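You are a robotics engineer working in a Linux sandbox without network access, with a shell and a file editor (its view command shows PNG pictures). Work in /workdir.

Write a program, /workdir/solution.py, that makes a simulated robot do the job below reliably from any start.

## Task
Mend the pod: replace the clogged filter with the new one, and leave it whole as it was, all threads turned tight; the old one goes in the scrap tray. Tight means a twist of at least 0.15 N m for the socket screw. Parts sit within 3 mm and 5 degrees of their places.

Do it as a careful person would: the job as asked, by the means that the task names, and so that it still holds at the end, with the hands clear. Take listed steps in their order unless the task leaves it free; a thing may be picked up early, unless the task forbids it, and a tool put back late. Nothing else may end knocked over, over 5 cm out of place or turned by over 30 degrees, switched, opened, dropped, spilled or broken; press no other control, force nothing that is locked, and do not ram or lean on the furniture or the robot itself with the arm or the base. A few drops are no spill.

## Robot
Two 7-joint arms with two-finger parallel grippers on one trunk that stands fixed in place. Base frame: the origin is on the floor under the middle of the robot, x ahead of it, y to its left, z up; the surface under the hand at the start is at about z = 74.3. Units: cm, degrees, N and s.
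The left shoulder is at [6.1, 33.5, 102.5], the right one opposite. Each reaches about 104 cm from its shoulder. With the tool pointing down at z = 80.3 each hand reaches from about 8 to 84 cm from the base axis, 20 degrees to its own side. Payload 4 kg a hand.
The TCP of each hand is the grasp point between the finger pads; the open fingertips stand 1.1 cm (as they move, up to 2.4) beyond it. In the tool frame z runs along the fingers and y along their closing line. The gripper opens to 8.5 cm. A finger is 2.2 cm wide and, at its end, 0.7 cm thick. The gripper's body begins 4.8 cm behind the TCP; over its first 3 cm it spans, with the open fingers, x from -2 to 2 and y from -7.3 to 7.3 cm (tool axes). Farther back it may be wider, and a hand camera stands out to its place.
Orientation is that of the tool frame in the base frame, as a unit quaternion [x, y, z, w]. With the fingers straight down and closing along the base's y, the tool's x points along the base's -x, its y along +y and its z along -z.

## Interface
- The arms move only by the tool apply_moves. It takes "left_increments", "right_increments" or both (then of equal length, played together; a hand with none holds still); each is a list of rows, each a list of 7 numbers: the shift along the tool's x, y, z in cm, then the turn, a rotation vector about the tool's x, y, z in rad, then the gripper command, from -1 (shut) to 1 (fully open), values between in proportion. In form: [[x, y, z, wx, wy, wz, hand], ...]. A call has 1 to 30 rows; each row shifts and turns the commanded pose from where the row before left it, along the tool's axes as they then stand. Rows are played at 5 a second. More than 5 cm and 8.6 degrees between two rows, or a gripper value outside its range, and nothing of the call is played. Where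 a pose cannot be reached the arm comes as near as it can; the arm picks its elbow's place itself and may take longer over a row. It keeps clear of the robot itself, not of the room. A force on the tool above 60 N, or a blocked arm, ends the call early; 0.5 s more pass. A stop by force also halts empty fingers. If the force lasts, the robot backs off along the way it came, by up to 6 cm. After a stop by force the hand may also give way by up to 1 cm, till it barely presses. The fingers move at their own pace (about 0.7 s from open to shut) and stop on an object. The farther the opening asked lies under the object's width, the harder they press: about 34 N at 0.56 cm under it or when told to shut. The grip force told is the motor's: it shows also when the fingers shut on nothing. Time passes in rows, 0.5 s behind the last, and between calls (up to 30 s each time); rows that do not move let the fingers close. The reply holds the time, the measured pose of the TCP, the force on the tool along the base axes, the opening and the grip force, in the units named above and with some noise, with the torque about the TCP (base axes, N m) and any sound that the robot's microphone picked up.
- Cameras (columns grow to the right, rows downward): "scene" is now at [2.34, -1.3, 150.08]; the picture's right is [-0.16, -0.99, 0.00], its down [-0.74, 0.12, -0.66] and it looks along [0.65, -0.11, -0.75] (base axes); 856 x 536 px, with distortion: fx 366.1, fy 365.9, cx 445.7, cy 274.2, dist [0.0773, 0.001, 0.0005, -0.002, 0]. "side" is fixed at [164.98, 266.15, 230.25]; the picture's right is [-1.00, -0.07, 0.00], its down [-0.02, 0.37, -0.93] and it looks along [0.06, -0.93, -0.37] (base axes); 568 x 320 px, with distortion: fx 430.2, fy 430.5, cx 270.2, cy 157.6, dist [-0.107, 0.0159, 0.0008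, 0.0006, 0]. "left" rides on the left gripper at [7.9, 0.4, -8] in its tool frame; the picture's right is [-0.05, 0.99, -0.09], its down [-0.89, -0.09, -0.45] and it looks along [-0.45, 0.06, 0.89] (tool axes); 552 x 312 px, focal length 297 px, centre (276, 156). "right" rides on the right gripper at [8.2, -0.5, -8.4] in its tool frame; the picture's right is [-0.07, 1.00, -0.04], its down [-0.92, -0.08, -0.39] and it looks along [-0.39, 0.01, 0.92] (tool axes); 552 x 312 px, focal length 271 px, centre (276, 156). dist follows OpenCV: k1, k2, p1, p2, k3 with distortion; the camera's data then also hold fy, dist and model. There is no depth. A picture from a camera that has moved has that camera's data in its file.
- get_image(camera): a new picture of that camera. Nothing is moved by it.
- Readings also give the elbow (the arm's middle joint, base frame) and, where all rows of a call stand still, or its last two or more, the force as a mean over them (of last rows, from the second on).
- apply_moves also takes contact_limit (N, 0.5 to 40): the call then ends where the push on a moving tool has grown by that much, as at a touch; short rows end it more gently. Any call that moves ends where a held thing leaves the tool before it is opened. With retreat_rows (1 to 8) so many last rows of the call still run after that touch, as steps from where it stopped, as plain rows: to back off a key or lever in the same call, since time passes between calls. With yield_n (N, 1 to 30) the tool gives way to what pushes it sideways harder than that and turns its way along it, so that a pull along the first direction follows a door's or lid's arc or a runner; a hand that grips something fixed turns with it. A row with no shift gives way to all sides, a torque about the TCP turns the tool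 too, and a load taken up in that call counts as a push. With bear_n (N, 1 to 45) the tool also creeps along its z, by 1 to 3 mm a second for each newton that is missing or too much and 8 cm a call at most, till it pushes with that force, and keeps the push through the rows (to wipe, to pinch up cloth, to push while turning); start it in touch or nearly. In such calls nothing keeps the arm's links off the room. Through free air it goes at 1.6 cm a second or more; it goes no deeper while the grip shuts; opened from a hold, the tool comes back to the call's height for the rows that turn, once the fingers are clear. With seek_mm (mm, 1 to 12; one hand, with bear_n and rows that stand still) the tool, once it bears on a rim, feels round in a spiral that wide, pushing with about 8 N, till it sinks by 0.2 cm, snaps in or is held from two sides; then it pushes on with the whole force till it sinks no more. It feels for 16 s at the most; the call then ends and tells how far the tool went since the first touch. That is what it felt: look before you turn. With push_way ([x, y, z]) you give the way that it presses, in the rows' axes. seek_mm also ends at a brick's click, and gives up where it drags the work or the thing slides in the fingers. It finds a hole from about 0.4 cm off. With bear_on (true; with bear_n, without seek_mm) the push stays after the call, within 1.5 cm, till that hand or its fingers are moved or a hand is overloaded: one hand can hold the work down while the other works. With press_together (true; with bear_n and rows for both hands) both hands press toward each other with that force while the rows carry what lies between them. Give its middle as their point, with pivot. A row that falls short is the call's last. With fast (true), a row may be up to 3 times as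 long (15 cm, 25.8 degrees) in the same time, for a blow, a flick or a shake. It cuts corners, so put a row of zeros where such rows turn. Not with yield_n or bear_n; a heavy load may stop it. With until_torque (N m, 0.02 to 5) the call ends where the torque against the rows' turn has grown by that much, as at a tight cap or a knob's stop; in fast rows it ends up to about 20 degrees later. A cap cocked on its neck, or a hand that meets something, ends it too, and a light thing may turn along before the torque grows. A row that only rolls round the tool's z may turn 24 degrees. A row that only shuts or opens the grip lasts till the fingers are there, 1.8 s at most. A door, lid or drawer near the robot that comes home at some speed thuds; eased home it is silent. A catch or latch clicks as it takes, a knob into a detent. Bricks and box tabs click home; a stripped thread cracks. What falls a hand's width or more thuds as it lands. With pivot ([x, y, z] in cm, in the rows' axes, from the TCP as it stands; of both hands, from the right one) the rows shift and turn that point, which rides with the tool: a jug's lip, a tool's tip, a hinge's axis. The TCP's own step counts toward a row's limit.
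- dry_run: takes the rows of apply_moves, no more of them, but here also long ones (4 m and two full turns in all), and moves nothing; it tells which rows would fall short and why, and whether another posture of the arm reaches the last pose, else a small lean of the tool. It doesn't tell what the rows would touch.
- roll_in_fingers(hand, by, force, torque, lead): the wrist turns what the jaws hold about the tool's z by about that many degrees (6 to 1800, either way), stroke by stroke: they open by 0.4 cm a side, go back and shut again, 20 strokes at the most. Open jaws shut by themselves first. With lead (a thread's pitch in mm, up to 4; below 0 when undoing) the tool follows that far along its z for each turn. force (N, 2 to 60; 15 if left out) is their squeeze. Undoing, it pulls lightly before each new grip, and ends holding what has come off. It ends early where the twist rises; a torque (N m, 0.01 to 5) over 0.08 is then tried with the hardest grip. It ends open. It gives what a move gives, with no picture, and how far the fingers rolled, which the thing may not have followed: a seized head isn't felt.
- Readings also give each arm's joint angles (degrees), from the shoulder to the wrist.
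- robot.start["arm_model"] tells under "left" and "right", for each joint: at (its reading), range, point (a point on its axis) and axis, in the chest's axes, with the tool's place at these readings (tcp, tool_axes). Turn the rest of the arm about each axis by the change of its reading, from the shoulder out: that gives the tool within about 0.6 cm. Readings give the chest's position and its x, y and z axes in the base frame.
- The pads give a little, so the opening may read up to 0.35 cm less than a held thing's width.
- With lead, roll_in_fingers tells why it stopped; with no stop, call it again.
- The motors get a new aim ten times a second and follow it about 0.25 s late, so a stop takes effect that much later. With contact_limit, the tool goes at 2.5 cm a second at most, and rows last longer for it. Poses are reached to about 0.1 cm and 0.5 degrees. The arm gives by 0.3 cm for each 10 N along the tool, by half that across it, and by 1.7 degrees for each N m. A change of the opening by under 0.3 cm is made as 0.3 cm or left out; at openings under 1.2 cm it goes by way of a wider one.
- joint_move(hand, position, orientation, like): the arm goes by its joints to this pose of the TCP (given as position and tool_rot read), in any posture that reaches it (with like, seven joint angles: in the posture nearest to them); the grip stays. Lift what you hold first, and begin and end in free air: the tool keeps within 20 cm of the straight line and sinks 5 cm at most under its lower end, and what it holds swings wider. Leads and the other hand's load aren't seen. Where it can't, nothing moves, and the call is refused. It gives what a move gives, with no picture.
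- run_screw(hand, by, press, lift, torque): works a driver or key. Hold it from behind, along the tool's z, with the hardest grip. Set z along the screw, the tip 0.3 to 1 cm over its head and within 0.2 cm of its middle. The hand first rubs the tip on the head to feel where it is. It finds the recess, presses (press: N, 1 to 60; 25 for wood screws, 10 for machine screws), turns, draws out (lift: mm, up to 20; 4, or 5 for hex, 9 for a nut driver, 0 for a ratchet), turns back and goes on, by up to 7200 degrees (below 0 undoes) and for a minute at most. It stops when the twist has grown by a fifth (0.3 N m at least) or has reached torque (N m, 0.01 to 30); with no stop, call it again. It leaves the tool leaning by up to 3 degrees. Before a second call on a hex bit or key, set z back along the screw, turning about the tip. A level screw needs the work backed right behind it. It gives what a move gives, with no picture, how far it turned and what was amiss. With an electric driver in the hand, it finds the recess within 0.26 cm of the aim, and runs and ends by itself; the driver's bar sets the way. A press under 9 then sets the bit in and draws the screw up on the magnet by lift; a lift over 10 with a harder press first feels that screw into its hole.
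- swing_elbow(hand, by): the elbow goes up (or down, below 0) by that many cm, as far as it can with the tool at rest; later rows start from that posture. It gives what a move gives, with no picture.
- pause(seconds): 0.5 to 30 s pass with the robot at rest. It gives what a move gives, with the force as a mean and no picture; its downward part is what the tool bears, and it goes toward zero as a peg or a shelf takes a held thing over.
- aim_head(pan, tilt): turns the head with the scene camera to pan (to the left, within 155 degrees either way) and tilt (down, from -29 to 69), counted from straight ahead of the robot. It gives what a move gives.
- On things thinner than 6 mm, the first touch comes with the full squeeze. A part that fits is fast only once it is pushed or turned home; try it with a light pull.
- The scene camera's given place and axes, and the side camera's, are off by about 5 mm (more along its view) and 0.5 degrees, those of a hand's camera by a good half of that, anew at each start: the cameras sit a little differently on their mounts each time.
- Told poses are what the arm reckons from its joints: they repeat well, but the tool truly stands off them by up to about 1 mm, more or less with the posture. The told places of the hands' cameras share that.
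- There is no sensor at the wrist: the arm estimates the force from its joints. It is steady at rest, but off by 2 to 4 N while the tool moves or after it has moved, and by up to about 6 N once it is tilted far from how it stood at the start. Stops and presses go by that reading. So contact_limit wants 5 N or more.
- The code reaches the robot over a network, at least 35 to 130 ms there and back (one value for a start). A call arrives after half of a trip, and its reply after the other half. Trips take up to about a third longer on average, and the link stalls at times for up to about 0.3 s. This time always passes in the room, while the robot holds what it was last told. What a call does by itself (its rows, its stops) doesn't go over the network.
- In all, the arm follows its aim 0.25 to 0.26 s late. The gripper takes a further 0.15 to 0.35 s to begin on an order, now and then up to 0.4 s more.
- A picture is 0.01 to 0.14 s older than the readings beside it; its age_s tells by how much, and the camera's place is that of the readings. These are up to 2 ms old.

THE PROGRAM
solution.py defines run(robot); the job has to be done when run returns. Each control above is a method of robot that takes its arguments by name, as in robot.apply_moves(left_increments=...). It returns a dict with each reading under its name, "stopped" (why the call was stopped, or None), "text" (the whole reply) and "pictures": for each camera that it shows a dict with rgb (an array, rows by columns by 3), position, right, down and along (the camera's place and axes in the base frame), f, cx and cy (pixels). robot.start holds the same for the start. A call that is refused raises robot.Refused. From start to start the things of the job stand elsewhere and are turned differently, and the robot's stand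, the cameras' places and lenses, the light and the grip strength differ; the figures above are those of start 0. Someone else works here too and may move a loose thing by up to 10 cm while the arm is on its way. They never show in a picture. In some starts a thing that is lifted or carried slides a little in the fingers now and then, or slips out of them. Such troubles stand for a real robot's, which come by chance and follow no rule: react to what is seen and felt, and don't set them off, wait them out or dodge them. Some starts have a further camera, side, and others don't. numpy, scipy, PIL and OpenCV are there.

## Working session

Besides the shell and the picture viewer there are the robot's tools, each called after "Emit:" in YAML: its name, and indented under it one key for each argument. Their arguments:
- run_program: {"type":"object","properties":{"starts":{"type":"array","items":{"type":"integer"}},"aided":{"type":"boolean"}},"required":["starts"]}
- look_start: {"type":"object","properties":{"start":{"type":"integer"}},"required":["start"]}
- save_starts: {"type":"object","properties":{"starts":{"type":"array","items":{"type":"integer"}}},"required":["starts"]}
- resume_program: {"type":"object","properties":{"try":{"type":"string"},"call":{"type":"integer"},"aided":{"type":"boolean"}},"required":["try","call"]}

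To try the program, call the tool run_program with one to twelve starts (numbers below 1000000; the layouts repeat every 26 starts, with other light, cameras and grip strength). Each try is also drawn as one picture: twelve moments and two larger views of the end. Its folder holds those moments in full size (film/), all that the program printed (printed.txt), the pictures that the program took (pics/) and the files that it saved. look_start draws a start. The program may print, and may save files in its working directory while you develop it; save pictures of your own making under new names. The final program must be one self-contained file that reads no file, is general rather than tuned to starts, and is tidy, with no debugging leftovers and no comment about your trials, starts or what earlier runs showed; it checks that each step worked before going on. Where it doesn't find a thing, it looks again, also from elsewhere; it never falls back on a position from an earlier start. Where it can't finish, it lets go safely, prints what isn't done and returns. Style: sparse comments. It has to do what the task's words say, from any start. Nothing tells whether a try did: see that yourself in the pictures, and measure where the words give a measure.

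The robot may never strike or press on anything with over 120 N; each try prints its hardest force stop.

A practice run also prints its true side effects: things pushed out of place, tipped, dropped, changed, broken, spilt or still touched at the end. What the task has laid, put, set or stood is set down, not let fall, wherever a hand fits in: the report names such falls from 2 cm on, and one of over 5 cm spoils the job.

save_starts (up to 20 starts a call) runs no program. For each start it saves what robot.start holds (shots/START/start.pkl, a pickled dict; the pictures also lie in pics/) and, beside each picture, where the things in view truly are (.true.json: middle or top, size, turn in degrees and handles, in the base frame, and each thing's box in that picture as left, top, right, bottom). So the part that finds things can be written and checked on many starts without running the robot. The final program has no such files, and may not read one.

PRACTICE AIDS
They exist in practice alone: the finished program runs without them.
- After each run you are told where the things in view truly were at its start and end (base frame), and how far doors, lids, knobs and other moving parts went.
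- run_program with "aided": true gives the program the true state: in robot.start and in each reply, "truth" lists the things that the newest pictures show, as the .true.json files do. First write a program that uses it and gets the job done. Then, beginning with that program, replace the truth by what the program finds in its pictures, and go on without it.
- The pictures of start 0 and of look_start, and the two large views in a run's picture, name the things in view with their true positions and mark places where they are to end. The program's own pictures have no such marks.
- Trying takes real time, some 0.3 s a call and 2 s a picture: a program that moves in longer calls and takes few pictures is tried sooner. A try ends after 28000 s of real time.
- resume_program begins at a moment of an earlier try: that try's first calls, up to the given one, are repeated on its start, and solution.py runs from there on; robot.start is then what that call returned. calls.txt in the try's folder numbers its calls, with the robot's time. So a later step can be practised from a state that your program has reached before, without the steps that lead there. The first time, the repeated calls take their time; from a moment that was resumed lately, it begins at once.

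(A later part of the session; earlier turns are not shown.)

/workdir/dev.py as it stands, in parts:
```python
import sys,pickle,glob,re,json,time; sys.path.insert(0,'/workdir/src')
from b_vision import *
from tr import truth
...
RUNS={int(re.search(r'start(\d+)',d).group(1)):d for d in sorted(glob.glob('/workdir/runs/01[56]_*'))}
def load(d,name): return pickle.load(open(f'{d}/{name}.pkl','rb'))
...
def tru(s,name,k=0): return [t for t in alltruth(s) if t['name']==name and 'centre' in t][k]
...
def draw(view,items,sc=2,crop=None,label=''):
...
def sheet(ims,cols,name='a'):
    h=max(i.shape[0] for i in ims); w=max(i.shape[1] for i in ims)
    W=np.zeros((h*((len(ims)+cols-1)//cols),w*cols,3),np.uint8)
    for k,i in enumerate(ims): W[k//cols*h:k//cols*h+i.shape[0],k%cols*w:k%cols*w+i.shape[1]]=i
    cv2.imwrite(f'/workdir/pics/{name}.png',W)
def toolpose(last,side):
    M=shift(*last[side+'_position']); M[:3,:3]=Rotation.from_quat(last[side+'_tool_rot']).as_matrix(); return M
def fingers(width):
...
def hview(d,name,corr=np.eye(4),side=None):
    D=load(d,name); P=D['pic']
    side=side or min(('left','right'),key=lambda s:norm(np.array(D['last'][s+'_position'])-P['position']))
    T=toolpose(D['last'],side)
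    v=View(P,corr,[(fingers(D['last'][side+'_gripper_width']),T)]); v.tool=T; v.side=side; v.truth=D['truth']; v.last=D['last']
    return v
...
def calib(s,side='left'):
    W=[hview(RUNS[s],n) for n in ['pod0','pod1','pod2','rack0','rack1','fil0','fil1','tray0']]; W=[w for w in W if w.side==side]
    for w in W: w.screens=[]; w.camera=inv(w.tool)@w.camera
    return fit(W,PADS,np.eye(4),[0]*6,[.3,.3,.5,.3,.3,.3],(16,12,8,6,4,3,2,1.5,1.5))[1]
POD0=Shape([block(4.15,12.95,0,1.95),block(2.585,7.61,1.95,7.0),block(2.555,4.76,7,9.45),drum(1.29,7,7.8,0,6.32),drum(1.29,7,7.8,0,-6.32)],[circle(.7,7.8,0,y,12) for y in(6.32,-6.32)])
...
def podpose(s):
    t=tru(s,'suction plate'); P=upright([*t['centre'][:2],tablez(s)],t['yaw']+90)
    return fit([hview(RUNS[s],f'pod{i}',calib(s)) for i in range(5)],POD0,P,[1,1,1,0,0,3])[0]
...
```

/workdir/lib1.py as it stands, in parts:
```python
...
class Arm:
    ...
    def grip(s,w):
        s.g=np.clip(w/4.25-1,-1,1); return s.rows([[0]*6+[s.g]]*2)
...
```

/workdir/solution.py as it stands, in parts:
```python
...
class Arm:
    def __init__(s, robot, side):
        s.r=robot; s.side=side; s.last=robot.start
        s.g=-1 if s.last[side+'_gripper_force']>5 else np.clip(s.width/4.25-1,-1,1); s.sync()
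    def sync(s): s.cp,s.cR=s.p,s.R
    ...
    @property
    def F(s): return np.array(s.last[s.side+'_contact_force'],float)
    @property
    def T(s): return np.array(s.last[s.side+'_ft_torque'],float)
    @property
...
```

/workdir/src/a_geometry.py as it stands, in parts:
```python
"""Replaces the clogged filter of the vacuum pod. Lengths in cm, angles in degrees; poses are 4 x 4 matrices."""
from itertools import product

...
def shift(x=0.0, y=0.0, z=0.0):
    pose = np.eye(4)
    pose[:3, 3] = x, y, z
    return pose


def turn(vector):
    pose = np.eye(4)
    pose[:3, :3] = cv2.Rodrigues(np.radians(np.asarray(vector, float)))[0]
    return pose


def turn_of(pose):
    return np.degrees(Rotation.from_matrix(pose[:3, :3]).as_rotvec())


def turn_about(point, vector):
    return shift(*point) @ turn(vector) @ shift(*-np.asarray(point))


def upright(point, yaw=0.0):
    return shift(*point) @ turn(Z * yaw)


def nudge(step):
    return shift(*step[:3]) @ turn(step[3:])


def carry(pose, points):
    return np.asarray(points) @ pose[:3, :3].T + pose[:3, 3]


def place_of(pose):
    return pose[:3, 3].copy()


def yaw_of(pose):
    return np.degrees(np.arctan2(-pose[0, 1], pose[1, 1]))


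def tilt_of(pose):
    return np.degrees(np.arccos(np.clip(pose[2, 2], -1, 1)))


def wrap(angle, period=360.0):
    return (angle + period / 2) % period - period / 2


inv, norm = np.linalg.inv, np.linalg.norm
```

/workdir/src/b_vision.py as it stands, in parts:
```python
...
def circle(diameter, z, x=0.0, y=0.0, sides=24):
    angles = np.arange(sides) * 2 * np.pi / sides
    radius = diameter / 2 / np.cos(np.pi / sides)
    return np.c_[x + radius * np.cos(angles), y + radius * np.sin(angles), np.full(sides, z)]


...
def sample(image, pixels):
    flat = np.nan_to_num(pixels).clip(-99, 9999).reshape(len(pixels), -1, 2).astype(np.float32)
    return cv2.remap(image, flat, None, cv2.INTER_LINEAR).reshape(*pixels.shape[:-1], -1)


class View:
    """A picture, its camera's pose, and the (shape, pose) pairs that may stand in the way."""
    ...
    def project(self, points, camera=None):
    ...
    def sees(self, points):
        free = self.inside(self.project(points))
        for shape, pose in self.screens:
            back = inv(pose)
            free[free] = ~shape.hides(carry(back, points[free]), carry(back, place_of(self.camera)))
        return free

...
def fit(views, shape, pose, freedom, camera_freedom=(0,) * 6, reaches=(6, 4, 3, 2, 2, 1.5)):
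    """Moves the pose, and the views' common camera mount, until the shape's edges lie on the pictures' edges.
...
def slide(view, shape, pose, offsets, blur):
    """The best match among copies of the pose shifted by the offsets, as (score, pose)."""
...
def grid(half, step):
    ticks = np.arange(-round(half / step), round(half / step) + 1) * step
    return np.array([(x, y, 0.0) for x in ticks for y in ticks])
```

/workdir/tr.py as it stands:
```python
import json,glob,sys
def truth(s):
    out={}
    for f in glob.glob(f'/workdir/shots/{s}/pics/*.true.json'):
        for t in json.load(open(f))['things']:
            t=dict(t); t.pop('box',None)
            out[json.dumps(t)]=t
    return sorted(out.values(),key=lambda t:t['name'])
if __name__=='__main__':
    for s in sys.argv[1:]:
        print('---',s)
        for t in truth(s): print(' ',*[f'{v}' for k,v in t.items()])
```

```bash
cd /workdir; cat > d_col.py <<'EOF'
from dev import *
import collections
st=collections.defaultdict(list)
def hues(v,z):
    L=np.log(v.image+12); H=np.dstack([L[...,0]-L[...,1],L[...,2]-L[...,1],L[...,1]])
    G=grid(50,2)+[65,5,z]; G=G[abs(G[:,0]-65)<22]; G=G[v.sees(G)]
    m=np.median(sample(H,v.project(G)),0); return H-m.astype(np.float32),G,m
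for s,d in RUNS.items():
    P=podpose(s); z=P[2,3]; f=np.array(tru(s,'new filter')['centre']); t=np.array(tru(s,'scrap tray')['centre'])
    for n in ['scene','pod0','rack0','fil0','tray0']:
        if n=='scene':
            v=View(load(d,n)['pic']); _,Q=slide(v,POD0,P,grid(3,.25),1); Q,_=fit([v],POD0,Q,[1,1,0,0,0,1]); v.camera=shift(*(place_of(P)-place_of(Q)))@v.camera
        else: v=hview(d,n); v.camera=v.camera@calib(s,v.side)
        v.screens.append((POD0,P)); H,G,m=hues(v,z); k='S' if n=='scene' else 'H'
        st['abs'+k].append(m)
        for name,pts in dict(green=carry(P,[(x,y,7.02) for x in(-2,2) for y in(-6.5,6.5)]),greenside=carry(P,[(-2.62,y,5) for y in(-6,6)]),black=carry(P,[(0,y,9.5) for y in(-3,3)]),alu=carry(P,[(0,y,2) for y in(-11,11)]),rack=carry(P,[(-.5+x,y,5) for x in(-1.5,1.5) for y in(23,26)]),rackside=carry(P,[(-3,y,2.5) for y in(23,26)])[:2*(n=='scene')],key=carry(P,[(x-.5,30.5,10.9) for x in(-2,0,2)]),new=circle(2.3,1.5)+f,tray=circle(4,0)+t).items():
            if not len(pts): continue
            pts=pts[v.sees(pts)]
            if len(pts)>1: st[name+k].append(np.median(sample(H,v.project(pts)),0))
        L=carry(inv(P),G); G=G[(L[:,0]<-7)&(norm(G-t,axis=1)>12)&(norm(G-f,axis=1)>6)]
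        if len(G): st['table'+k]+=list(sample(H,v.project(G)))
for f in sorted(glob.glob('runs/012_start1/*.pkl')):
    v=hview(*f[:-4].rsplit('/',1),calib(1)); H,G,m=hues(v,74)
    for t in v.truth:
        if t['name'] in('clogged filter','touch valve','new filter') and t['tilt']<3:
            pts=(circle(2.7,1.2) if 'fil' in t['name'] else circle(1.7,-.3))+t['centre']; pts=pts[v.sees(pts)]
            if len(pts)>9: st[t['name']]+=list(sample(H,v.project(pts)))
for k in sorted(st):
    a=np.array(st[k]); q=(0,10,50,90,100) if len(a)<100 else (1,10,50,90,99); print(f'{k:14}',len(a),*[np.percentile(a[:,i],q) for i in range(3)])
EOF
python3 d_col.py
```

```text
absH           56 [-0.    0.03  0.1   0.18  0.2 ] [-0.35 -0.27 -0.19 -0.11 -0.07] [4.79 4.91 5.02 5.21 5.44]
absS           14 [-0.01  0.03  0.1   0.19  0.22] [-0.34 -0.27 -0.16 -0.07 -0.05] [4.89 4.92 5.05 5.22 5.34]
aluH           17 [-0.19 -0.15 -0.12 -0.09 -0.07] [0.15 0.15 0.22 0.29 0.32] [0.   0.02 0.11 0.28 0.58]
aluS           14 [-0.19 -0.14 -0.1  -0.08 -0.06] [0.09 0.1  0.2  0.26 0.27] [0.01 0.05 0.21 0.4  0.44]
blackH         19 [-0.17 -0.15 -0.1  -0.07 -0.06] [0.13 0.14 0.22 0.29 0.33] [-1.14 -1.12 -1.05 -0.9  -0.81]
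blackS         14 [-0.18 -0.12 -0.08 -0.06 -0.04] [0.11 0.13 0.2  0.27 0.28] [-1.18 -1.15 -1.03 -0.85 -0.84]
clogged filter 202 [-0.    0.05  0.16  0.18  0.19] [-0.63 -0.28 -0.14 -0.09 -0.01] [-1.44 -0.99 -0.39 -0.25  0.25]
greenH         41 [-0.69 -0.67 -0.59 -0.52 -0.44] [-0.07 -0.06  0.08  0.16  0.17] [-0.47 -0.4  -0.33 -0.15 -0.08]
greenS         14 [-0.59 -0.53 -0.45 -0.39 -0.37] [-0.07 -0.04  0.07  0.13  0.18] [-0.48 -0.46 -0.37 -0.22 -0.16]
greensideH     3 [-0.72 -0.69 -0.55 -0.45 -0.42] [0.01 0.01 0.01 0.05 0.06] [-0.83 -0.77 -0.54 -0.5  -0.49]
greensideS     14 [-0.82 -0.8  -0.7  -0.55 -0.46] [-0.16 -0.06  0.04  0.16  0.18] [-0.85 -0.77 -0.65 -0.46 -0.44]
keyH           15 [0.11 0.12 0.17 0.24 0.28] [-1.63 -1.12 -0.9  -0.6  -0.52] [-0.18 -0.1   0.01  0.17  0.24]
keyS           14 [0.09 0.12 0.17 0.26 0.27] [-1.92 -1.29 -0.9  -0.57 -0.53] [-0.39 -0.19 -0.04  0.12  0.22]
new filter     140 [-0.14 -0.1  -0.08 -0.06 -0.05] [0.18 0.21 0.26 0.29 0.33] [-0.42 -0.15  0.35  0.53  0.62]
newH           40 [-0.17 -0.12 -0.08 -0.07 -0.04] [0.09 0.1  0.17 0.25 0.28] [0.1  0.18 0.33 0.5  0.51]
newS           13 [-0.15 -0.1  -0.07 -0.05 -0.04] [0.04 0.06 0.12 0.22 0.23] [-0.18  0.05  0.17  0.36  0.39]
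rackH          33 [-0.34 -0.3  -0.26 -0.21 -0.2 ] [-0.    0.01  0.08  0.18  0.24] [-0.47 -0.45 -0.3  -0.11 -0.04]
rackS          14 [-0.35 -0.28 -0.25 -0.21 -0.2 ] [0.   0.01 0.1  0.17 0.19] [-0.47 -0.46 -0.33 -0.18 -0.12]
racksideS      14 [-0.36 -0.29 -0.22 -0.2  -0.2 ] [-0.01  0.01  0.09  0.2   0.23] [-0.95 -0.89 -0.76 -0.58 -0.47]
tableH         6325 [-0.02 -0.01 -0.    0.01  0.03] [-0.06 -0.02  0.    0.02  0.03] [-0.12 -0.04  0.02  0.09  0.13]
tableS         6101 [-0.06 -0.01 -0.    0.01  0.03] [-0.06 -0.01 -0.    0.01  0.14] [-0.75 -0.05  0.02  0.07  0.1 ]
touch valve    299 [-0.01  0.01  0.05  0.13  0.16] [-0.86 -0.74 -0.41 -0.25 -0.15] [-0.69 -0.4  -0.08  0.14  0.29]
trayH          33 [0.46 0.69 0.87 0.97 1.08] [-0.08 -0.    0.21  0.36  0.48] [-1.09 -1.06 -0.86 -0.65 -0.51]
trayS          14 [0.5  0.55 0.72 0.84 0.92] [-0.04  0.07  0.2   0.34  0.36] [-1.03 -0.94 -0.67 -0.55 -0.55]
```

```bash
cd /workdir; cp src/b_vision.py src/old_vision.py; sed -i 's/from b_vision/from old_vision/' dev.py
cat > src/b_vision.py <<'EOF'
from a_geometry import *
# ---------------------------------------------------------------- shapes and their edges in pictures

def block(half_x, half_y, low, high):
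    return np.array(list(product((-half_x, half_x), (-half_y, half_y), (low, high))), float)


def circle(diameter, z, y=0.0, sides=24):
    angles = np.arange(sides) * 2 * np.pi / sides
    radius = diameter / 2 / np.cos(np.pi / sides)
    return np.c_[radius * np.cos(angles), y + radius * np.sin(angles), np.full(sides, z)]


def drum(diameter, low, high, y=0.0, sides=24):
    return np.r_[circle(diameter, low, y, sides), circle(diameter, high, y, sides)]


def grid(half, step):
    ticks = np.arange(-round(half / step), round(half / step) + 1) * step
    return np.array([(x, y, 0.0) for x in ticks for y in ticks])


class Shape:
    """Convex solids, and outlines on their upward faces, as points along their edges. Bulk only takes up room."""

    def __init__(self, solids, outlines=(), spacing=0.5, bulk=()):
        self.corners = np.concatenate([*solids, *bulk])
        self.middle = (solids[0].min(0) + solids[0].max(0)) / 2
        self.core = self.middle + 0.75 * (solids[0] - self.middle)
        self.size = norm(np.ptp(self.corners, axis=0))
        hulls = [ConvexHull(corners) for corners in (*solids, *bulk)]
        self.planes = [np.unique(hull.equations.round(6), axis=0) for hull in hulls]
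        edges = [(a, b, Z, Z, True) for loop in outlines for a, b in zip(loop, np.roll(loop, 1, 0))]
        for corners, hull in zip(solids, hulls):
            for i, others in enumerate(hull.neighbors):
                for j in others[others > i]:
                    first, second = hull.equations[[i, j], :3]
                    if first @ second < 0.9999:
                        a, b = corners[np.intersect1d(hull.simplices[i], hull.simplices[j])]
                        edges.append((a, b, first, second, first @ second < 0.8))
        samples = []
        for a, b, first, second, sharp in edges:
            count = int(np.ceil(norm(b - a) / spacing))
            samples += [np.r_[a + (b - a) * (k + 0.5) / count, (b - a) / norm(b - a), first, second, sharp]
                        for k in range(count)]
        samples = np.array(samples)
        self.points, self.ways = samples[:, :3], samples[:, 3:6]
        self.faces, self.sharp = samples[:, 6:12].reshape(-1, 2, 3), samples[:, 12] > 0

    def distance(self, points, most=5.0):
        """About how far the nearest of the points is from the shape; negative inside."""
        near = points[((points > self.corners.min(0) - most) & (points < self.corners.max(0) + most)).all(1)]
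        return min((near @ planes[:, :3].T + planes[:, 3]).max(1).min(initial=most) for planes in self.planes)

    def hides(self, points, eye):
        hidden = np.zeros(len(points), bool)
        for planes in self.planes:
            depth = points @ planes[:, :3].T + planes[:, 3] + 0.01
            slope = (eye - points) @ planes[:, :3].T + 1e-12
            crossing = -depth / slope
            enter = np.where(slope < 0, crossing, 0).max(1, initial=0)
            hidden |= enter < np.where(slope > 0, crossing, 1).min(1, initial=1)
        return hidden

    def edges_from(self, eye):
        facing = np.einsum("ijk,ik->ij", self.faces, eye - self.points) > 0
        chosen = np.flatnonzero(np.where(self.sharp, facing.any(1), facing[:, 0] != facing[:, 1]))
        return chosen[~self.hides(self.points[chosen], eye)]


def gap(shape, pose, obstacles):
    """The room between a shape and the nearest of the (shape, pose) obstacles, up to 5 cm."""
    room = 5.0
    for other, other_pose in obstacles:
        relative = inv(other_pose) @ pose
        distance = other.distance(carry(relative, shape.points))
        if distance < 5:
            room = min(room, distance, shape.distance(carry(inv(relative), other.points)))
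    return room


def sample(image, pixels):
    flat = pixels.clip(-99, 9999).reshape(len(pixels), -1, 2).astype(np.float32)
    return cv2.remap(image, flat, None, cv2.INTER_LINEAR).reshape(*pixels.shape[:-1], -1)


class View:
    """A picture, its camera's pose, and the (shape, pose) screens that may stand in the way."""

    def __init__(self, picture):
        self.rgb = picture["rgb"]  #DEV
        self.image = cv2.GaussianBlur(picture["rgb"].astype(np.float32), (0, 0), 0.7)
        self.size = np.array(self.image.shape[1::-1])
        self.camera = shift(*picture["position"])
        axes = np.c_[picture["right"], picture["down"], picture["along"]]
        self.camera[:3, :3] = Rotation.from_matrix(axes).as_matrix()
        self.focal = np.array([picture["f"], picture.get("fy") or picture["f"]])
        self.centre = np.array([picture["cx"], picture["cy"]]) - 0.5
        self.lens = picture.get("dist")
        self.hands, self.screens, self.grains = [], [], {}

    def project(self, points, camera=None):
        local = carry(inv(self.camera if camera is None else camera), points)
        depth = np.maximum(local[..., 2], 0.5)
        x, y = local[..., 0] / depth, local[..., 1] / depth
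        if self.lens is not None:
            k1, k2, p1, p2, k3 = self.lens[:5]
            r2 = np.minimum(x * x + y * y, 3)
            gain = 1 + r2 * (k1 + r2 * (k2 + r2 * k3))
            x, y = (x * gain + 2 * p1 * x * y + p2 * (r2 + 2 * x * x),
                    y * gain + 2 * p2 * x * y + p1 * (r2 + 2 * y * y))
        return np.stack([x, y], -1) * self.focal + self.centre

    def on_level(self, pixels, z):
        flat = (np.asarray(pixels, float).reshape(-1, 2) - self.centre) / self.focal
        if self.lens is not None:
            flat = cv2.undistortPoints(flat[:, None], np.eye(3), np.asarray(self.lens, float))[:, 0]
        rays = np.c_[flat, np.ones(len(flat))] @ self.camera[:3, :3].T
        return place_of(self.camera) + rays * (z - self.camera[2, 3]) / np.minimum(rays[:, 2:], -0.01)

    def scale(self, pose):
        """Pixels to the centimetre at that place."""
        return self.focal[0] / max(carry(inv(self.camera), place_of(pose))[2], 5)

    def sees(self, points):
        pixels = self.project(points)
        free = ((pixels > 3) & (pixels < self.size - 4)).all(-1)
        for shape, pose in self.screens:
            back = inv(pose)
            free[free] = ~shape.hides(carry(back, points[free]), carry(back, place_of(self.camera)))
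        return free

    def edges(self, shape, pose):
        """The shape's visible edge points, their pixels and normals, and their share of those facing the camera."""
        facing = shape.edges_from(carry(inv(pose), place_of(self.camera)))
        chosen = facing[self.sees(carry(pose, shape.points[facing]))]
        points = shape.points[chosen]
        pixels = self.project(carry(pose, points))
        along = self.project(carry(pose, points + 0.01 * shape.ways[chosen])) - pixels
        normals = along[:, ::-1] * [1, -1] / (norm(along, axis=1, keepdims=True) + 1e-12)
        return points, pixels, normals, len(chosen) / max(len(facing), 1)

    def grain(self, blur):
        """Edge direction at each pixel as a doubled angle; its length is near 1 on a clear edge."""
        if blur not in self.grains:
            if blur:
                self.grains[blur] = cv2.GaussianBlur(self.grain(0), (0, 0), blur)
            else:
                log = np.log(self.image + 25)
                gx, gy = cv2.Scharr(log, -1, 1, 0) / 32, cv2.Scharr(log, -1, 0, 1) / 32
                xx, xy, yy = (gx * gx).sum(2), (gx * gy).sum(2), (gy * gy).sum(2)
                self.grains[0] = np.dstack([xx - yy, 2 * xy]) / (xx + yy + 0.05 ** 2)[..., None]
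        return self.grains[blur]

    def slide(self, shape, pose, offsets, blur=0):
        """How well the edges match (0 to 1) for the best of the pose's copies shifted by the offsets, and that copy."""
        points, _, normals, share = self.edges(shape, pose)
        if len(points) < 12:
            return 0.0, pose
        every = len(points) * len(offsets) // 200000 + 1
        across, down = normals[::every].T
        grain = sample(self.grain(round(blur)), self.project(carry(pose, points[::every]) + offsets[:, None]))
        scores = (grain * np.c_[across ** 2 - down ** 2, 2 * across * down]).sum(2).mean(1) * min(1.0, share / 0.4)
        return scores.max(), shift(*offsets[scores.argmax()]) @ pose

    def match(self, shape, pose):
        return self.slide(shape, pose, np.zeros((1, 3)))[0]

    def nearest_edges(self, pixels, normals, reach):
        """Offset along each normal to the likeliest edge, and how clear that edge is."""
        steps = np.arange(-np.ceil(reach) - 1, np.ceil(reach) + 1.1, 0.5)
        lines = pixels[:, None] + steps[:, None] * normals[:, None]
        side = (normals[:, ::-1] * [1, -1])[:, None]
        profile = sum(sample(self.image, (lines + k * side).clip(0, self.size - 1)) for k in (-1, 0, 1)) / 3
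        slope = norm(profile[:, 2:] - profile[:, :-2], axis=2)
        before, here, after = slope[:, :-2], slope[:, 1:-1], slope[:, 2:]
        contrast = here / (profile[:, 2:-2].mean(2) + 25)
        clear = np.where((here >= before) & (here > after), contrast ** 2 / (contrast ** 2 + 0.07 ** 2), 0)
        best = np.arange(len(pixels)), np.argmax(clear * np.exp(-(steps[2:-2] / reach) ** 2), 1)
        peak = (before - after)[best] / np.minimum((before - 2 * here + after)[best], -1e-6)
        return steps[2:-2][best[1]] + 0.25 * peak.clip(-1, 1), clear[best]

    def hues(self, table):
        """Redness, blueness and brightness of each pixel, as logarithms and relative to the table top."""
        spots = self.on_level(list(product(range(5, self.size[0], 12), range(5, self.size[1], 12))), table)
        spots = spots[self.sees(spots) & within_work(spots)]
        red, green, blue = np.log(self.image + 12).transpose(2, 0, 1)
        hues = np.dstack([red - green, blue - green, green])
        return hues - np.median(sample(hues, self.project(spots)) if len(spots) else hues.reshape(-1, 3), 0)


def within_work(points):
    return (points[:, 0] > 38) & (norm(points[:, :2] * [1, 0.8], axis=1) < 105)


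def fit(views, shape, pose, freedom, frame=None, mount_freedom=(0,) * 6, reach=6):
    """Moves the pose, or the camera on its mount, until the shape's edges lie on those in the pictures.

    The freedoms are the expected errors along and about the axes of frame and of the camera.
    Returns the new pose and the correction of the mount.
    """
    frame = shift(*place_of(pose)) if frame is None else frame
    pose = inv(frame) @ pose
    scale = np.r_[freedom, mount_freedom].astype(float)
    free = np.flatnonzero(scale)
    state = np.zeros(12)
    for reach in np.geomspace(max(reach, 2), 1.5, 4 + int(2 * np.log(max(reach, 2)))):
        matches, weights = [], []
        for view in views:
            mounted, view.camera = view.camera, view.camera @ nudge(state[6:])
            points, pixels, normals, _ = view.edges(shape, frame @ nudge(state[:6]) @ pose)
            view.camera = mounted
            if len(points):
                offsets, clear = view.nearest_edges(pixels, normals, reach)
                matches.append((view, points, normals, (pixels * normals).sum(1) + offsets))
                weights.append(clear)
        if not matches:
            break

        def misses(trial):
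            moved, mount = frame @ nudge(trial[:6]) @ pose, nudge(trial[6:])
            return np.concatenate([(view.project(carry(moved, points), view.camera @ mount) * normals).sum(1) - aim
                                   for view, points, normals, aim in matches])

        miss = misses(state)
        slopes = np.stack([(misses(state + np.eye(12)[i] * scale[i] * 1e-3) - miss) * 1e3 for i in free], 1)
        step = np.zeros(len(free))
        for _ in range(4):
            weight = np.concatenate(weights) / (1 + ((miss + slopes @ step) / (0.5 * reach)) ** 2) ** 2
            step = -np.linalg.solve((slopes.T * weight) @ slopes + np.eye(len(free)),
                                    slopes.T @ (weight * miss) + state[free] / scale[free])
        state[free] += step * scale[free]
    return frame @ nudge(state[:6]) @ pose, nudge(state[6:])
EOF
cat > src/c_things.py <<'EOF'
from b_vision import *
# ---------------------------------------------------------------- the gripper and the things of the job

SCREW_Y, SCREW_TOP, SOCKET, LEAD, THREAD = 6.32, 1.6, 0.5, 0.125, 0.5  # on the plate; THREAD is the engaged length
FILTER_SEAT, PLATE_SEAT, VALVE_SEAT, FLANGE = 4.6, 6.2, 7.1, 0.8
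RACK_HOLES, RACK_FLOOR, TRAY_FLOOR = (4.5, -1.0, -5.0), 0.6, 0.4
WIDE = 8.5


def tips(width):
    """How far the fingertips stand beyond the TCP at this opening."""
    return np.sqrt(5.7 ** 2 - (width / 2 - 0.55) ** 2) - 3.25


def mirrored(points):
    return np.array([(side * x, y, z) for x, y, z in points for side in (-1, 1)])


@cache
def gripper(width):
    tip, inner = tips(width), width / 2
    finger = mirrored((x, y, z) for x, outer, z in ((0.7, inner + 0.75, tip), (1.15, inner + 1.1, tip - 0.4),
                                                    (1.4, inner + 3.2, tip - 4), (2, 7.3, -4.8)) for y in (inner, outer))
    camera = block(3.5, 3, -12.5, -7.5) + 7.5 * X
    return Shape([finger, finger * [1, -1, 1], block(2, 7.3, -7.8, -4.8), block(4, 4.6, -31, -7.8), camera], spacing=0.8)


@cache
def fingers(width):
    return Shape(np.split(gripper(width).corners[:32], 2), spacing=5)


PAD_OUTLINE = (1.093, -2.662), (1.093, 0.652), (0.964, 0.953), (0.663, 1.082)
OPEN_PADS = Shape([mirrored((x, side * y, z) for x, z in PAD_OUTLINE for y in layer)
                   for layer in ((4.287, 4.439), (4.439, 4.957)) for side in (-1, 1)], spacing=0.2)

FOOT = block(4.15, 12.95, 0, 1.95)
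CLOSED_POD = Shape([block(2.585, 7.61, 1.95, 7.0), block(2.555, 4.76, 7.0, 9.45), FOOT])
BODY = Shape([block(2.59, 7.61, 1.95, PLATE_SEAT), FOOT] + [drum(0.58, PLATE_SEAT, 7.35, y, 12) for y in (-3.41, 3.41)],
             [circle(d, PLATE_SEAT, y, 16) for d in (1.3, 0.77) for y in (-SCREW_Y, SCREW_Y)])
PLATE = Shape([block(2.585, 7.61, 0, FLANGE), block(2.555, 4.76, FLANGE, 3.25)],
              bulk=[drum(1.4, FLANGE, SCREW_TOP + THREAD, y, 12) for y in (-SCREW_Y, SCREW_Y)], spacing=0.4)
SCREW = Shape([drum(1.29, -0.8, 0)], [circle(0.67, 0, sides=6)], 0.1)
FILTER = Shape([np.r_[drum(3.0, 2.28, 2.86), circle(2.72, 3.0)], drum(2.9, 0.55, 2.28),
                np.r_[circle(2.4, 0), circle(3.0, 0.55)]], [circle(1.66, 3.0)], 0.4)
VALVE = Shape([np.r_[drum(2.29, 0.55, 1.37), circle(2.0, 1.51)], drum(1.5, 0, 0.55, sides=12),
               np.r_[drum(0.58, 1.51, 2.55, sides=12), circle(0.35, 2.8, sides=12)]], spacing=0.32)
HANDLE_SECTION = [(a * y, b * z) for y, z in ((1.1, 0.71), (0.71, 1.1)) for a in (-1, 1) for b in (-1, 1)]
KEY = Shape([mirrored((x, k * y, 10.3 + k * z) for x, k in ((3.42, 1), (3.81, 0.65)) for y, z in HANDLE_SECTION),
             drum(0.66, 0, 9.2, sides=12)], spacing=0.3)
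RACK = Shape([block(2.5, 7.0, 0, 5.0)], [circle(0.82, 5.0, y, 12) for y in RACK_HOLES])

Grip = namedtuple("Grip", "pose width opening squeeze")


def downward(yaw=0.0, pitch=0.0):
    return turn(Z * yaw) @ turn(Y * -pitch) @ turn(X * 180)


def pinches(height, depth, width, yaws, pitches, corner=0.0, squeeze=None):
    """Grips on a thing's axis at this height and this far behind the fingertips, when pitched nearer a pad's corner."""
    return [Grip(shift(z=height) @ downward(yaw, pitch)
                 @ shift(x=corner * np.clip(pitch / 25, -1, 1), z=depth - tips(width)),
                 width, min(width + 1.6, WIDE), width - 0.55 if squeeze is None else squeeze)
            for yaw in yaws for pitch in sorted({side * p for p in pitches for side in (-1, 1)})]


def resting(shape, vector):
    return shift(z=-carry(turn(vector), shape.corners)[:, 2].min()) @ turn(vector)


class Thing:
    """A part with its colour test, the ways it can lie and be held, and where it is (None while not known)."""

    def __init__(self, name, shape, tint, grips=(), lying=(), is_round=False):
        self.name, self.shape, self.tint, self.grips, self.is_round = name, shape, tint, grips, is_round
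        self.rests = [np.eye(4)] + [resting(shape, vector) for vector in lying]
        self.pose = self.last_seen = None

    def spins(self, pose):
        return self.is_round and abs(pose[2, 2]) > 0.9

    def lose(self):
        self.last_seen, self.pose = self.pose, None


def is_green(red, blue, light):
    return red < -0.3


def is_grey_green(red, blue, light):
    return (red < -0.16) & (red > -0.45) & (light < 0.1)


def is_red(red, blue, light):
    return (red > 0.35) & (blue > -0.3)


def is_white(red, blue, light):
    return (blue - red > 0.09) & (red > -0.24) & (light > -0.8)


def is_yellow(red, blue, light):
    return blue < -0.2


def is_brown(red, blue, light):
    return (red - blue > 0.12) & (red > 0.04) & (red < 0.45)


def is_table(red, blue, light):
    return (abs(red) < 0.08) & (blue < 0.08) & (blue > -0.25) & (light > -0.5)


AROUND, LEANS, STEEP = range(0, 360, 30), (0, 12, 24, 36), (50, 65, 115, 130, 145, 160)
FILTER_GRIPS = pinches(2.5, 0.6, 3.0, AROUND, LEANS, 0.5) + pinches(1.6, 0.6, 3.0, AROUND, STEEP)
VALVE_GRIPS = pinches(1.35, 0.6, 2.3, AROUND, LEANS, 0.5) + pinches(1.35, 0.5, 2.3, AROUND, (48, 60), 0.6)
PLATE_GRIPS = pinches(2.0, 1.3, 5.2, (90, -90), LEANS)
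KEY_GRIPS = pinches(10.3, 1.9, 2.2, (0, 180), LEANS + (44,), squeeze=0.0)
KEY_END_GRIPS = pinches(10.3, 0.3, 7.6, (90, -90), (35, 50, 65), squeeze=0.0)
EOF
sed -i 's/^from itertools import product/from collections import namedtuple\nfrom functools import cache\nfrom itertools import product/' src/a_geometry.py
cat > src/d_arm.py <<'EOF'
from c_things import *
# ---------------------------------------------------------------- the arms

class Mishap(Exception):
    """A step did not work and may be tried again."""


class Stuck(Exception):
    """The job cannot go on."""


HOME, STRAIGHT = (-30, 5, 0, 88, 0, 87, 0), (0, 2, 0, 90, 0, 88, 0)
FLIP = turn(X * 180)


def sunflower(count, pitch=0.06):
    """Level offsets that cover a growing disc evenly, beginning in its middle."""
    k = np.arange(count)
    return pitch * np.sqrt(k)[:, None] * np.c_[np.cos(2.4 * k), np.sin(2.4 * k), 0 * k]


class Link:
    """The robot and its latest readings."""

    def __init__(self, robot):
        self.robot, self.reply = robot, robot.start

    def call(self, control, **arguments):
        self.reply = getattr(self.robot, control)(**arguments)

    def view(self, camera):
        return View(self.robot.get_image(camera=camera)["pictures"][camera])


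class Arm:
    """Tracks the commanded pose (aim) of one hand, and the pose (hold) of what it holds in the tool's frame."""

    def __init__(self, link, side):
        self.link, self.side = link, side
        self.model = link.reply["arm_model"][side]
        self.chest = np.array(link.reply["chest position"], float)
        joints = np.array(self.model["point"], float)
        shoulder = np.r_[joints[0, :2], joints[1, 2]]
        self.shoulder = self.chest + shoulder
        self.upper, self.fore = norm(joints[3] - shoulder), norm(joints[5] - joints[3])
        self.hand = norm(joints[5] - self.model["tcp"])
        self.reach = self.upper + self.fore - 1.2
        self.bias, self.mount, self.calibrated = np.zeros(3), np.eye(4), False
        self.aim, self.opening = self.pose, WIDE
        self.camera = inv(self.pose) @ View(link.reply["pictures"][side]).camera
        self.home = self.pose_at(HOME)
        self.held = self.grip = self.hold = self.seen_hold = None

    def read(self, name):
        return self.link.reply[f"{self.side}_{name}"]

    @property
    def pose(self):
        pose = shift(*(self.read("position") + self.bias))
        pose[:3, :3] = Rotation.from_quat(self.read("tool_rot")).as_matrix()
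        return pose

    @property
    def width(self):
        return round(self.read("gripper_width"), 1)

    def pose_at(self, angles):
        pose = shift(*self.model["tcp"])
        pose[:3, :3] = Rotation.from_matrix(np.transpose(self.model["tool_axes"])).as_matrix()
        for i in reversed(range(7)):
            change = angles[i] - self.model["at"][i]
            pose = turn_about(self.model["point"][i], np.multiply(self.model["axis"][i], change)) @ pose
        return shift(*self.chest) @ pose

    def take_posture(self, angles):
        pose = self.pose_at(angles)
        self.link.call("joint_move", hand=self.side, position=place_of(pose).tolist(), like=list(angles),
                       orientation=Rotation.from_matrix(pose[:3, :3]).as_quat().tolist())
        self.aim = self.pose

    def unfold(self):
        """Goes to the rest posture, in which all joints are well within their ranges."""
        for detour in ([], [STRAIGHT], [(np.add(self.model["at"], STRAIGHT) / 2).tolist(), STRAIGHT]):
            try:
                for angles in detour + [HOME]:
                    self.take_posture(angles)
                return
            except self.link.robot.Refused:
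                note("posture refused")  #DEV
                continue
        self.move([self.home])

    def wrist(self, pose):
        return pose[:3, 3] - self.hand * pose[:3, 2] - self.shoulder

    def attitude(self, pose):
        """The tool's lean from straight down as a rotation vector, the arm's bearing, and the tool's twist from it."""
        x, y, z = pose[:3, 2]
        lean = np.array([y, -x, 0]) * np.degrees(np.arccos(min(1, max(-1, -z)))) / (np.hypot(x, y) + 1e-12)
        bearing = np.degrees(np.arctan2(*self.wrist(pose)[1::-1]))
        return lean, bearing, wrap(yaw_of(turn(-lean) @ pose @ FLIP) - bearing)

    def strain(self, pose):
        """How awkward the pose is for the arm with its elbow up; infinite where it is out of range."""
        wrist = self.wrist(pose)
        span = norm(wrist)
        if not 32 < span < self.reach or pose[2, 2] > -0.4:
            return np.inf
        lean, bearing, twist = self.attitude(pose)
        slope = (np.arcsin(wrist[2] / span)
                 - np.arccos((span ** 2 + self.fore ** 2 - self.upper ** 2) / (2 * span * self.fore)))
        forearm = np.r_[wrist[:2] / norm(wrist[:2]) * np.cos(slope), np.sin(slope)]
        bend = np.degrees(np.arccos(min(1, forearm @ pose[:3, 2])))
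        if abs(twist) > 145 or bend > 110:
            return np.inf
        return ((norm(lean) / 25) ** 2 + (twist / 120) ** 2 + (bearing / 50) ** 2
                + max(0, span - self.reach + 2.5) ** 2 / 4 + max(0, 25 - bend) ** 2 / 25)

    def play(self, poses, stride=4.0, swing=8.4, **options):
        """Leads the tool through the poses. Returns whether it ran without a stop."""
        rows = []
        for pose in poses:
            change = inv(self.aim) @ pose
            way, vector = place_of(change), turn_of(change)
            count = int(max(norm(way) / stride, norm(vector) / swing)) + 1
            rows += [[*(way / count @ turn(vector * k / count)[:3, :3]), *np.radians(vector / count),
                      2 * self.opening / WIDE - 1] for k in range(count)]
            self.aim = pose
        for first in range(0, len(rows), 30):
            options[f"{self.side}_increments"] = np.round(rows[first:first + 30], 7).tolist()
            self.link.call("apply_moves", **options)
            stopped = self.link.reply["stopped"] or ""
            cut_short = bool(stopped) or "out of reach" in self.link.reply["text"]
            trace(self, options)  #DEV
            if cut_short:
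                self.aim = self.pose
            if self.held:
                self.held.pose = self.pose @ self.hold
                if "left the tool" in stopped or self.width < self.grip.width - 0.45:
                    thing, self.held = self.held, None
                    thing.lose()
                    raise Mishap(f"the {thing.name} slipped out of the fingers")
            if cut_short:
                return False
        return True

    def move(self, poses, **options):
        """A move through free air, after which the reading tells something about the commanded pose."""
        if not self.play(poses, **options):
            raise Mishap(f"the {self.side} arm was stopped on its way")
        self.aim = self.aim @ nudge(step_of(inv(self.aim) @ self.pose) / 2)

    def creep(self, pose, force=9):
        """A slow move that yields at a touch. A stop counts only if a light push meets something too."""
        for _ in range(4):
            if self.play([pose], stride=0.5, contact_limit=force):
                self.aim = self.aim @ nudge(step_of(inv(self.aim) @ self.pose) / 2)
                return
            before = self.pose
            way = place_of(pose) - place_of(before)
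            if norm(way) < 0.3:
                return
            self.play([shift(*way * min(1, 0.4 / norm(way))) @ before])
            if norm(place_of(self.pose) - place_of(before)) < 0.18:
                self.play([shift(*way * -0.3 / norm(way)) @ before])
                break
        raise Mishap(f"the {self.side} hand met resistance")

    def set_fingers(self, opening):
        self.opening = opening
        self.play([self.aim, self.aim])

    def lower(self, goal, height):
        """Lets the tool down to goal in short steps from that height, pecking around where it meets a rim."""
        offsets = iter(sunflower(40 if height > 0.8 else 1, 0.075))
        offset = next(offsets)
        self.creep(shift(z=height) @ goal)
        while offset is not None:
            height = max(height - 0.45, -0.25)
            self.play([shift(*offset + height * Z) @ goal])
            left = self.pose[2, 3] - goal[2, 3]
            if left < 0.22 and height < -0.1:
                return
            if left - height > 0.3:
                note("rim", left, offset)  #DEV
                height = left + 0.15
                lifted, offset = shift(*offset + (height + 0.2) * Z) @ goal, next(offsets, None)
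                self.play([lifted] if offset is None else [lifted, shift(*offset + height * Z) @ goal])
        raise Mishap(f"the {self.held.name} did not go down into its place")

    def view(self):
        view = self.link.view(self.side)
        view.camera = shift(*self.bias) @ view.camera @ self.mount
        view.hands = [(fingers(self.width), self.pose)]
        return view

    def calibrate(self, views):
        """Finds how the camera sits on its bracket from the open fingers in its pictures, and corrects those views."""
        own = [copy(view) for view in views]
        for view in own:
            view.camera, view.screens = inv(view.hands[0][1]) @ view.camera, []
        offsets = np.concatenate([grid(1.1, 0.1) + z * Z for z in np.arange(-1.2, 1.3, 0.3)]) @ own[0].camera[:3, :3].T
        _, seen = max((view.slide(OPEN_PADS, np.eye(4), offsets, 1) for view in own), key=lambda found: found[0])
        seen, _ = fit(own, OPEN_PADS, seen, (0.5, 0.5, 0.5, 0.3, 0.3, 0.3), own[0].camera, reach=4)
        note("calibrated", step_of(inv(own[0].camera) @ inv(seen) @ own[0].camera), [v.match(OPEN_PADS, seen) for v in own])  #DEV
        if max(view.match(OPEN_PADS, seen) for view in own) < 0.4:
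            raise Stuck(f"the {self.side} camera does not show the fingers")
        self.mount, self.calibrated = inv(own[0].camera) @ inv(seen) @ own[0].camera, True
        for view in views:
            view.camera = view.camera @ self.mount
EOF
python3 - <<'EOF'
s=open('/workdir/src/a_geometry.py').read()
s=s.replace('''def carry(''','''def step_of(pose):
    return np.r_[pose[:3, 3], turn_of(pose)]


def carry(''')
open('/workdir/src/a_geometry.py','w').write(s)
s=open('/workdir/src/b_vision.py').read()
s=s[:s.index('def fit(')]+'''def fit(views, shape, pose, freedom, frame=None, reach=6):
    """Moves the pose until the shape's edges lie on those that the pictures show within reach pixels.

    freedom holds the expected errors along and about the axes of frame, by default a level one at the pose.
    """
    frame = shift(*place_of(pose)) if frame is None else frame
    pose = inv(frame) @ pose
    ways = np.diag(freedom)[np.flatnonzero(freedom)]
    state = np.zeros(len(ways))
    for reach in np.geomspace(max(reach, 2), 1.5, 4 + int(2 * np.log(max(reach, 2)))):
        now = frame @ nudge(state @ ways) @ pose
        nearby = [frame @ nudge(state @ ways + 1e-3 * way) @ pose for way in ways]
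        rows = []
        for view in views:
            points, pixels, normals, _ = view.edges(shape, now)
            if len(points):
                slopes = [((view.project(carry(near, points)) - pixels) * normals).sum(1) * 1e3 for near in nearby]
                rows.append(np.array([*view.nearest_edges(pixels, normals, reach), *slopes]))
        if not rows:
            break
        rows = np.concatenate(rows, 1)
        offsets, clear, slopes = rows[0], rows[1], rows[2:]
        step = np.zeros(len(ways))
        for _ in range(4):
            weighted = slopes * clear / (1 + ((step @ slopes - offsets) / (0.5 * reach)) ** 2) ** 2
            step = np.linalg.solve(weighted @ slopes.T + np.eye(len(ways)), weighted @ offsets - state)
        state += step
    return frame @ nudge(state @ ways) @ pose
'''
open('/workdir/src/b_vision.py','w').write(s)
s=open('/workdir/src/d_arm.py').read()
s=s.replace("seen, _ = fit(own","seen = fit(own")
open('/workdir/src/d_arm.py','w').write(s)
EOF
```

```text
(no output)
```

```bash
cd /workdir; cat > src/e_bench.py <<'EOF'
from d_arm import *
# ---------------------------------------------------------------- what stands where

SURE = 0.42  # the edge match from which a thing counts as seen


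class Bench:
    """The table and the things on it, as far as the pictures have shown them."""

    def __init__(self):
        self.table = 74.3  # the nominal height, until the pod has been measured
        self.pod = Thing("pod", CLOSED_POD, is_green)
        self.rack = Thing("rack", RACK, is_grey_green)
        self.leaflet = Thing("leaflet", None, is_white)
        self.tray = Thing("scrap tray", None, is_red)
        self.key = Thing("hex key", KEY, is_yellow, KEY_GRIPS + KEY_END_GRIPS, [X * 86])
        self.key.rests[0] = shift(z=RACK_FLOOR)
        self.plate = Thing("suction plate", PLATE, is_green, PLATE_GRIPS)
        self.valve = Thing("touch valve", VALVE, is_yellow, VALVE_GRIPS, [Y * 90, Y * 124], True)
        self.old = Thing("clogged filter", FILTER, is_brown, FILTER_GRIPS, [Y * 90, Y * 180], True)
        self.new = Thing("new filter", FILTER, is_white, FILTER_GRIPS, [Y * 90, Y * 180], True)
        self.things = [self.pod, self.rack, self.leaflet, self.tray, self.key, self.plate, self.valve, self.old, self.new]
        self.overview = self.bare = None

    def obstacles(self, but=None):
        return [(thing.shape, thing.pose) for thing in self.things if thing.pose is not None and thing is not but]

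    def room(self, shape, pose, but=None):
        return min(gap(shape, pose, self.obstacles(but)), carry(pose, shape.corners)[:, 2].min() - self.table)

    def clearing(self, thing, pose):
        """How far the thing has to rise from this pose to be free of all others."""
        return next((z for z in np.arange(0.4, 8, 0.2) if self.room(thing.shape, shift(z=z) @ pose, thing) > 0.3), 8)

    def tinted(self, view, thing):
        view.screens = view.hands + self.obstacles(but=thing)
        return thing.tint(*view.hues(self.table).transpose(2, 0, 1)).astype(np.uint8)

    def settle(self, view, tinted, thing, pose, reach):
        """Fits a thing that rests on a level face. Returns how surely it is there, and its pose."""
        pose = fit([view], thing.shape, pose, (1, 1, 0, 0, 0, 0 if thing.spins(pose) else 8), reach=reach)
        core = carry(pose, thing.shape.core)
        core = core[view.sees(core)]
        coloured = len(core) and sample(tinted, view.project(core)).mean() > 0.3
        return view.match(thing.shape, pose) * coloured, pose

    def follow(self, view, thing):
        """Looks for the thing close to where it should be and updates its pose. Returns whether it is there."""
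        tinted = self.tinted(view, thing)
        if thing is self.key and tilt_of(thing.pose) < 10:
            pose = fit([view], KEY, thing.pose, (0.01, 0.01, 0, 1, 1, 8), reach=12)
            score = view.match(KEY, pose)
        else:
            slid = view.slide(thing.shape, thing.pose, grid(1.5, 1.5 / view.scale(thing.pose)), 1)[1]
            score, pose = best_of(self.settle(view, tinted, thing, guess, 5) for guess in (thing.pose, slid))
        note("follow", thing.name, score, step_of(inv(thing.pose) @ pose), show=(view, thing, pose))  #DEV
        if score > SURE:
            thing.pose = pose
        return score > SURE

    def blobs(self, view, tinted, level):
        """The patches of tinted pixels that no known thing accounts for, each as its pixels."""
        pixels = 2 * np.argwhere(tinted[::2, ::2])[:, ::-1]
        spots = view.on_level(pixels, level)
        keep = within_work(spots)
        keep[keep] = view.sees(spots[keep])
        pixels = pixels[keep]
        mask = np.zeros_like(tinted[::2, ::2])
        mask[pixels[:, 1] // 2, pixels[:, 0] // 2] = 1
        labels = cv2.connectedComponents(cv2.medianBlur(mask, 3))[1][pixels[:, 1] // 2, pixels[:, 0] // 2]
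        return sorted((pixels[labels == label] for label in np.unique(labels) if label), key=len, reverse=True)[:8]

    def spot(self, view, thing):
        """Looks for the thing anywhere in the picture and sets its pose. Returns whether it is there."""
        tinted, shape, found = self.tinted(view, thing), thing.shape, [(0, None)]
        if thing is self.tray:
            return any(self.outline_tray(view, blob) for blob in self.blobs(view, tinted, self.table + 1.5))
        for rest in thing.rests:
            level = self.table + carry(rest, shape.middle)[2]
            for blob in self.blobs(view, tinted, level):
                centre = view.on_level(blob.mean(0), level)[0]
                size = shape.size * view.scale(shift(*centre))
                if not 0.02 < 4 * len(blob) / size ** 2 < 1:
                    continue
                yaws = [0] if thing.spins(rest) else range(-90, 90 if tilt_of(rest) < 1 else 270, 10)
                poses = [upright(centre, yaw) @ shift(*-carry(rest, shape.middle)) @ rest for yaw in yaws]
                offsets = grid(1 + shape.size / 8, shape.size / 40)
                guesses = sorted((view.slide(shape, pose, offsets, size / 80) for pose in poses), key=lambda g: -g[0])
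                found += [self.settle(view, tinted, thing, pose, 2 + size / 30) for _, pose in guesses[:3]]
        score, pose = best_of(found)
        note("spot", thing.name, sorted({round(f[0], 2) for f in found})[-3:], show=(view, thing, pose))  #DEV
        if score > SURE:
            was = np.eye(4) if thing.last_seen is None else thing.last_seen
            thing.pose = max(pose, pose @ turn(Z * 180), key=lambda twin: twin[:3, 0] @ was[:3, 0])
        return score > SURE

    def outline_tray(self, view, blob):
        hull = cv2.convexHull(blob.astype(np.int32))[:, 0]
        foot, rim = (view.on_level(hull, self.table + z)[:, :2].astype(np.float32) for z in (0.2, 3))
        area, outline = cv2.intersectConvexConvex(cv2.convexHull(foot), cv2.convexHull(rim))
        if area < 90:
            return False
        centre, sides, yaw = cv2.minAreaRect(outline)
        note("tray", centre, sides, yaw, area / np.prod(sides))  #DEV
        if min(sides) < 9 or max(sides) > 16 or area < 0.85 * np.prod(sides):
            return False
        x, y = np.array(sides) / 2
        walls = [wall * [side, side, 1] for side in (-1, 1)
                 for wall in (block(0.15, y, 0, 3.1) + (x - 0.15) * X, block(x, 0.15, 0, 3.1) + (y - 0.15) * Y)]
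        self.tray.shape, self.tray.pose = Shape([block(x, y, 0, TRAY_FLOOR)] + walls), upright((*centre, self.table), yaw)
        return True

    def survey(self, view):
        """Notes from a wide view where the table is bare and where the leaflet's board leans."""
        self.overview = view
        blobs = self.blobs(view, self.tinted(view, self.leaflet), self.table + 0.1)
        self.bare = cv2.medianBlur(is_table(*view.hues(self.table).transpose(2, 0, 1)).astype(np.uint8), 5)
        feet = []
        for blob in blobs:
            outline = cv2.convexHull(view.on_level(blob, self.table)[:, :2].astype(np.float32))
            corners = cv2.approxPolyDP(outline, 1.0, True)[:, 0]
            if cv2.contourArea(outline) > 150:
                feet += [(a, b) for a, b in zip(corners, np.roll(corners, -1, 0))
                         if a[1] - b[1] > max(25, 1.5 * abs(a[0] - b[0])) and min(a[0], b[0]) > self.pod.pose[0, 3]]
        if feet:
            a, b = min(feet, key=lambda foot: norm(np.mean(foot, 0) - self.pod.pose[:2, 3]))
            half = norm(a - b) / 2
            self.leaflet.shape = Shape([np.array([(x, y, z) for x, z in ((0, 0), (19, 0), (17, 28)) for y in (-half, half)])])
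            self.leaflet.pose = upright((*(a + b) / 2, self.table), np.degrees(np.arctan2(b[0] - a[0], a[1] - b[1])))

    def free_places(self, thing, rest, near, count=8):
        """Poses on the bare table, near a point, with room for the thing and the fingers."""
        places = []
        spots = grid(60, 3) + (60, 0, self.table)
        for spot in sorted(spots[within_work(spots)], key=lambda spot: norm(spot - near) + 0.3 * spot[0]):
            pose = upright(spot, yaw_of(self.pod.pose)) @ rest
            corners = carry(pose, thing.shape.points[::5]) * (1, 1, 0) + self.table * Z
            around = self.overview.project(corners[:, None] + circle(5, 0, sides=8))
            if sample(self.bare, around).all() and gap(thing.shape, pose, self.obstacles(but=thing)) > 4.5:
                places.append(pose)
                if len(places) == count:
                    break
        return places


def best_of(scored):
    return max(scored, key=lambda pair: pair[0])
EOF
cat > src/f_handling.py <<'EOF'
from e_bench import *
# ---------------------------------------------------------------- finding, taking and putting down

HOVER = 5.5


class Handler:
    """Works with one arm at a time while the other one rests."""

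    def __init__(self, robot):
        self.link, self.bench = Link(robot), Bench()
        self.arms = [Arm(self.link, side) for side in ("left", "right")]
        self.arm, self.head_bias = None, np.zeros(3)

    def room(self, pose):
        arm = self.arm
        room = self.bench.room(gripper(max(arm.width, arm.opening)), pose, arm.held)
        return min(room, self.bench.room(arm.held.shape, pose @ arm.hold, arm.held)) if arm.held else room

    def travel(self, goal):
        """Goes to the pose in a line that is drawn in to the arm's reach and rises over what is in the way."""
        arm = self.arm
        ends = []
        for pose in (arm.aim, goal):
            lean, bearing, twist = arm.attitude(pose)
            ends.append(np.r_[place_of(pose), lean, bearing + twist])
        change = ends[1] - ends[0]
        poses, lifts = [], []
        for state in np.linspace(*ends, int(max(norm(change[:3]) / 3, norm(change[3:]) / 8)) + 2):
            pose, lift = nudge(state[:6]) @ downward(state[6]), 0
            while lift < 30 and self.room(shift(z=lift) @ pose) < 1.2:
                lift += 1
            poses.append(pose)
            lifts.append(lift)
        for i, pose in enumerate(poses):
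            pose = shift(z=max(lift - 2 * max(0, abs(i - k) - 1) for k, lift in enumerate(lifts))) @ pose
            wrist = arm.wrist(pose)
            poses[i] = shift(*wrist * (1, 1, 0) * min(0, arm.reach / norm(wrist) - 1)) @ pose
        arm.move(poses + [goal], stride=4.5)

    def use(self, arm):
        """Makes this the working arm (or none). On its first use its camera and its readings are tied to the pod."""
        if arm is self.arm:
            return
        if self.arm:
            self.arm.opening = WIDE
            self.travel(self.arm.home)
        self.arm = arm
        if arm and not arm.calibrated:
            self.sight_pod(first=not any(other.calibrated for other in self.arms))

    def sight_pod(self, first):
        arm, bench, pod = self.arm, self.bench, self.bench.pod
        top = carry(pod.pose, 7.5 * Z)
        if first:
            views = [self.look(top, 28), self.look(top, 19, (-50, -30)), self.look(top, 19, (50, 30))]
        else:
            views = [self.look(top, 28)]
        arm.calibrate(views)
        for view in views:
            view.screens = view.hands + bench.obstacles(but=pod)
        offsets = np.concatenate([grid(3, 0.2) + z * Z for z in (-1, 0, 1)]) if first else grid(0.6, 0.1)
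        pose = views[0].slide(pod.shape, pod.pose, offsets, 2)[1]
        pose = fit(views[:1], pod.shape, pose, (1, 1, 1, 0, 0, 3) if first else (0.2, 0.2, 0.05, 0, 0, 0.3), reach=8)
        pose = fit(views, pod.shape, pose, (1, 1, 1, 0, 0, 3)) if first else pose
        note("pod", step_of(pose), [view.match(pod.shape, pose) for view in views], show=(views[-1], pod, pose))  #DEV
        if min(view.match(pod.shape, pose) for view in views) < SURE:
            raise Stuck("the pod does not show where it was seen")
        error = place_of(pose) - place_of(pod.pose)
        if first:
            pod.pose, bench.table = pose, pose[2, 3]
        else:
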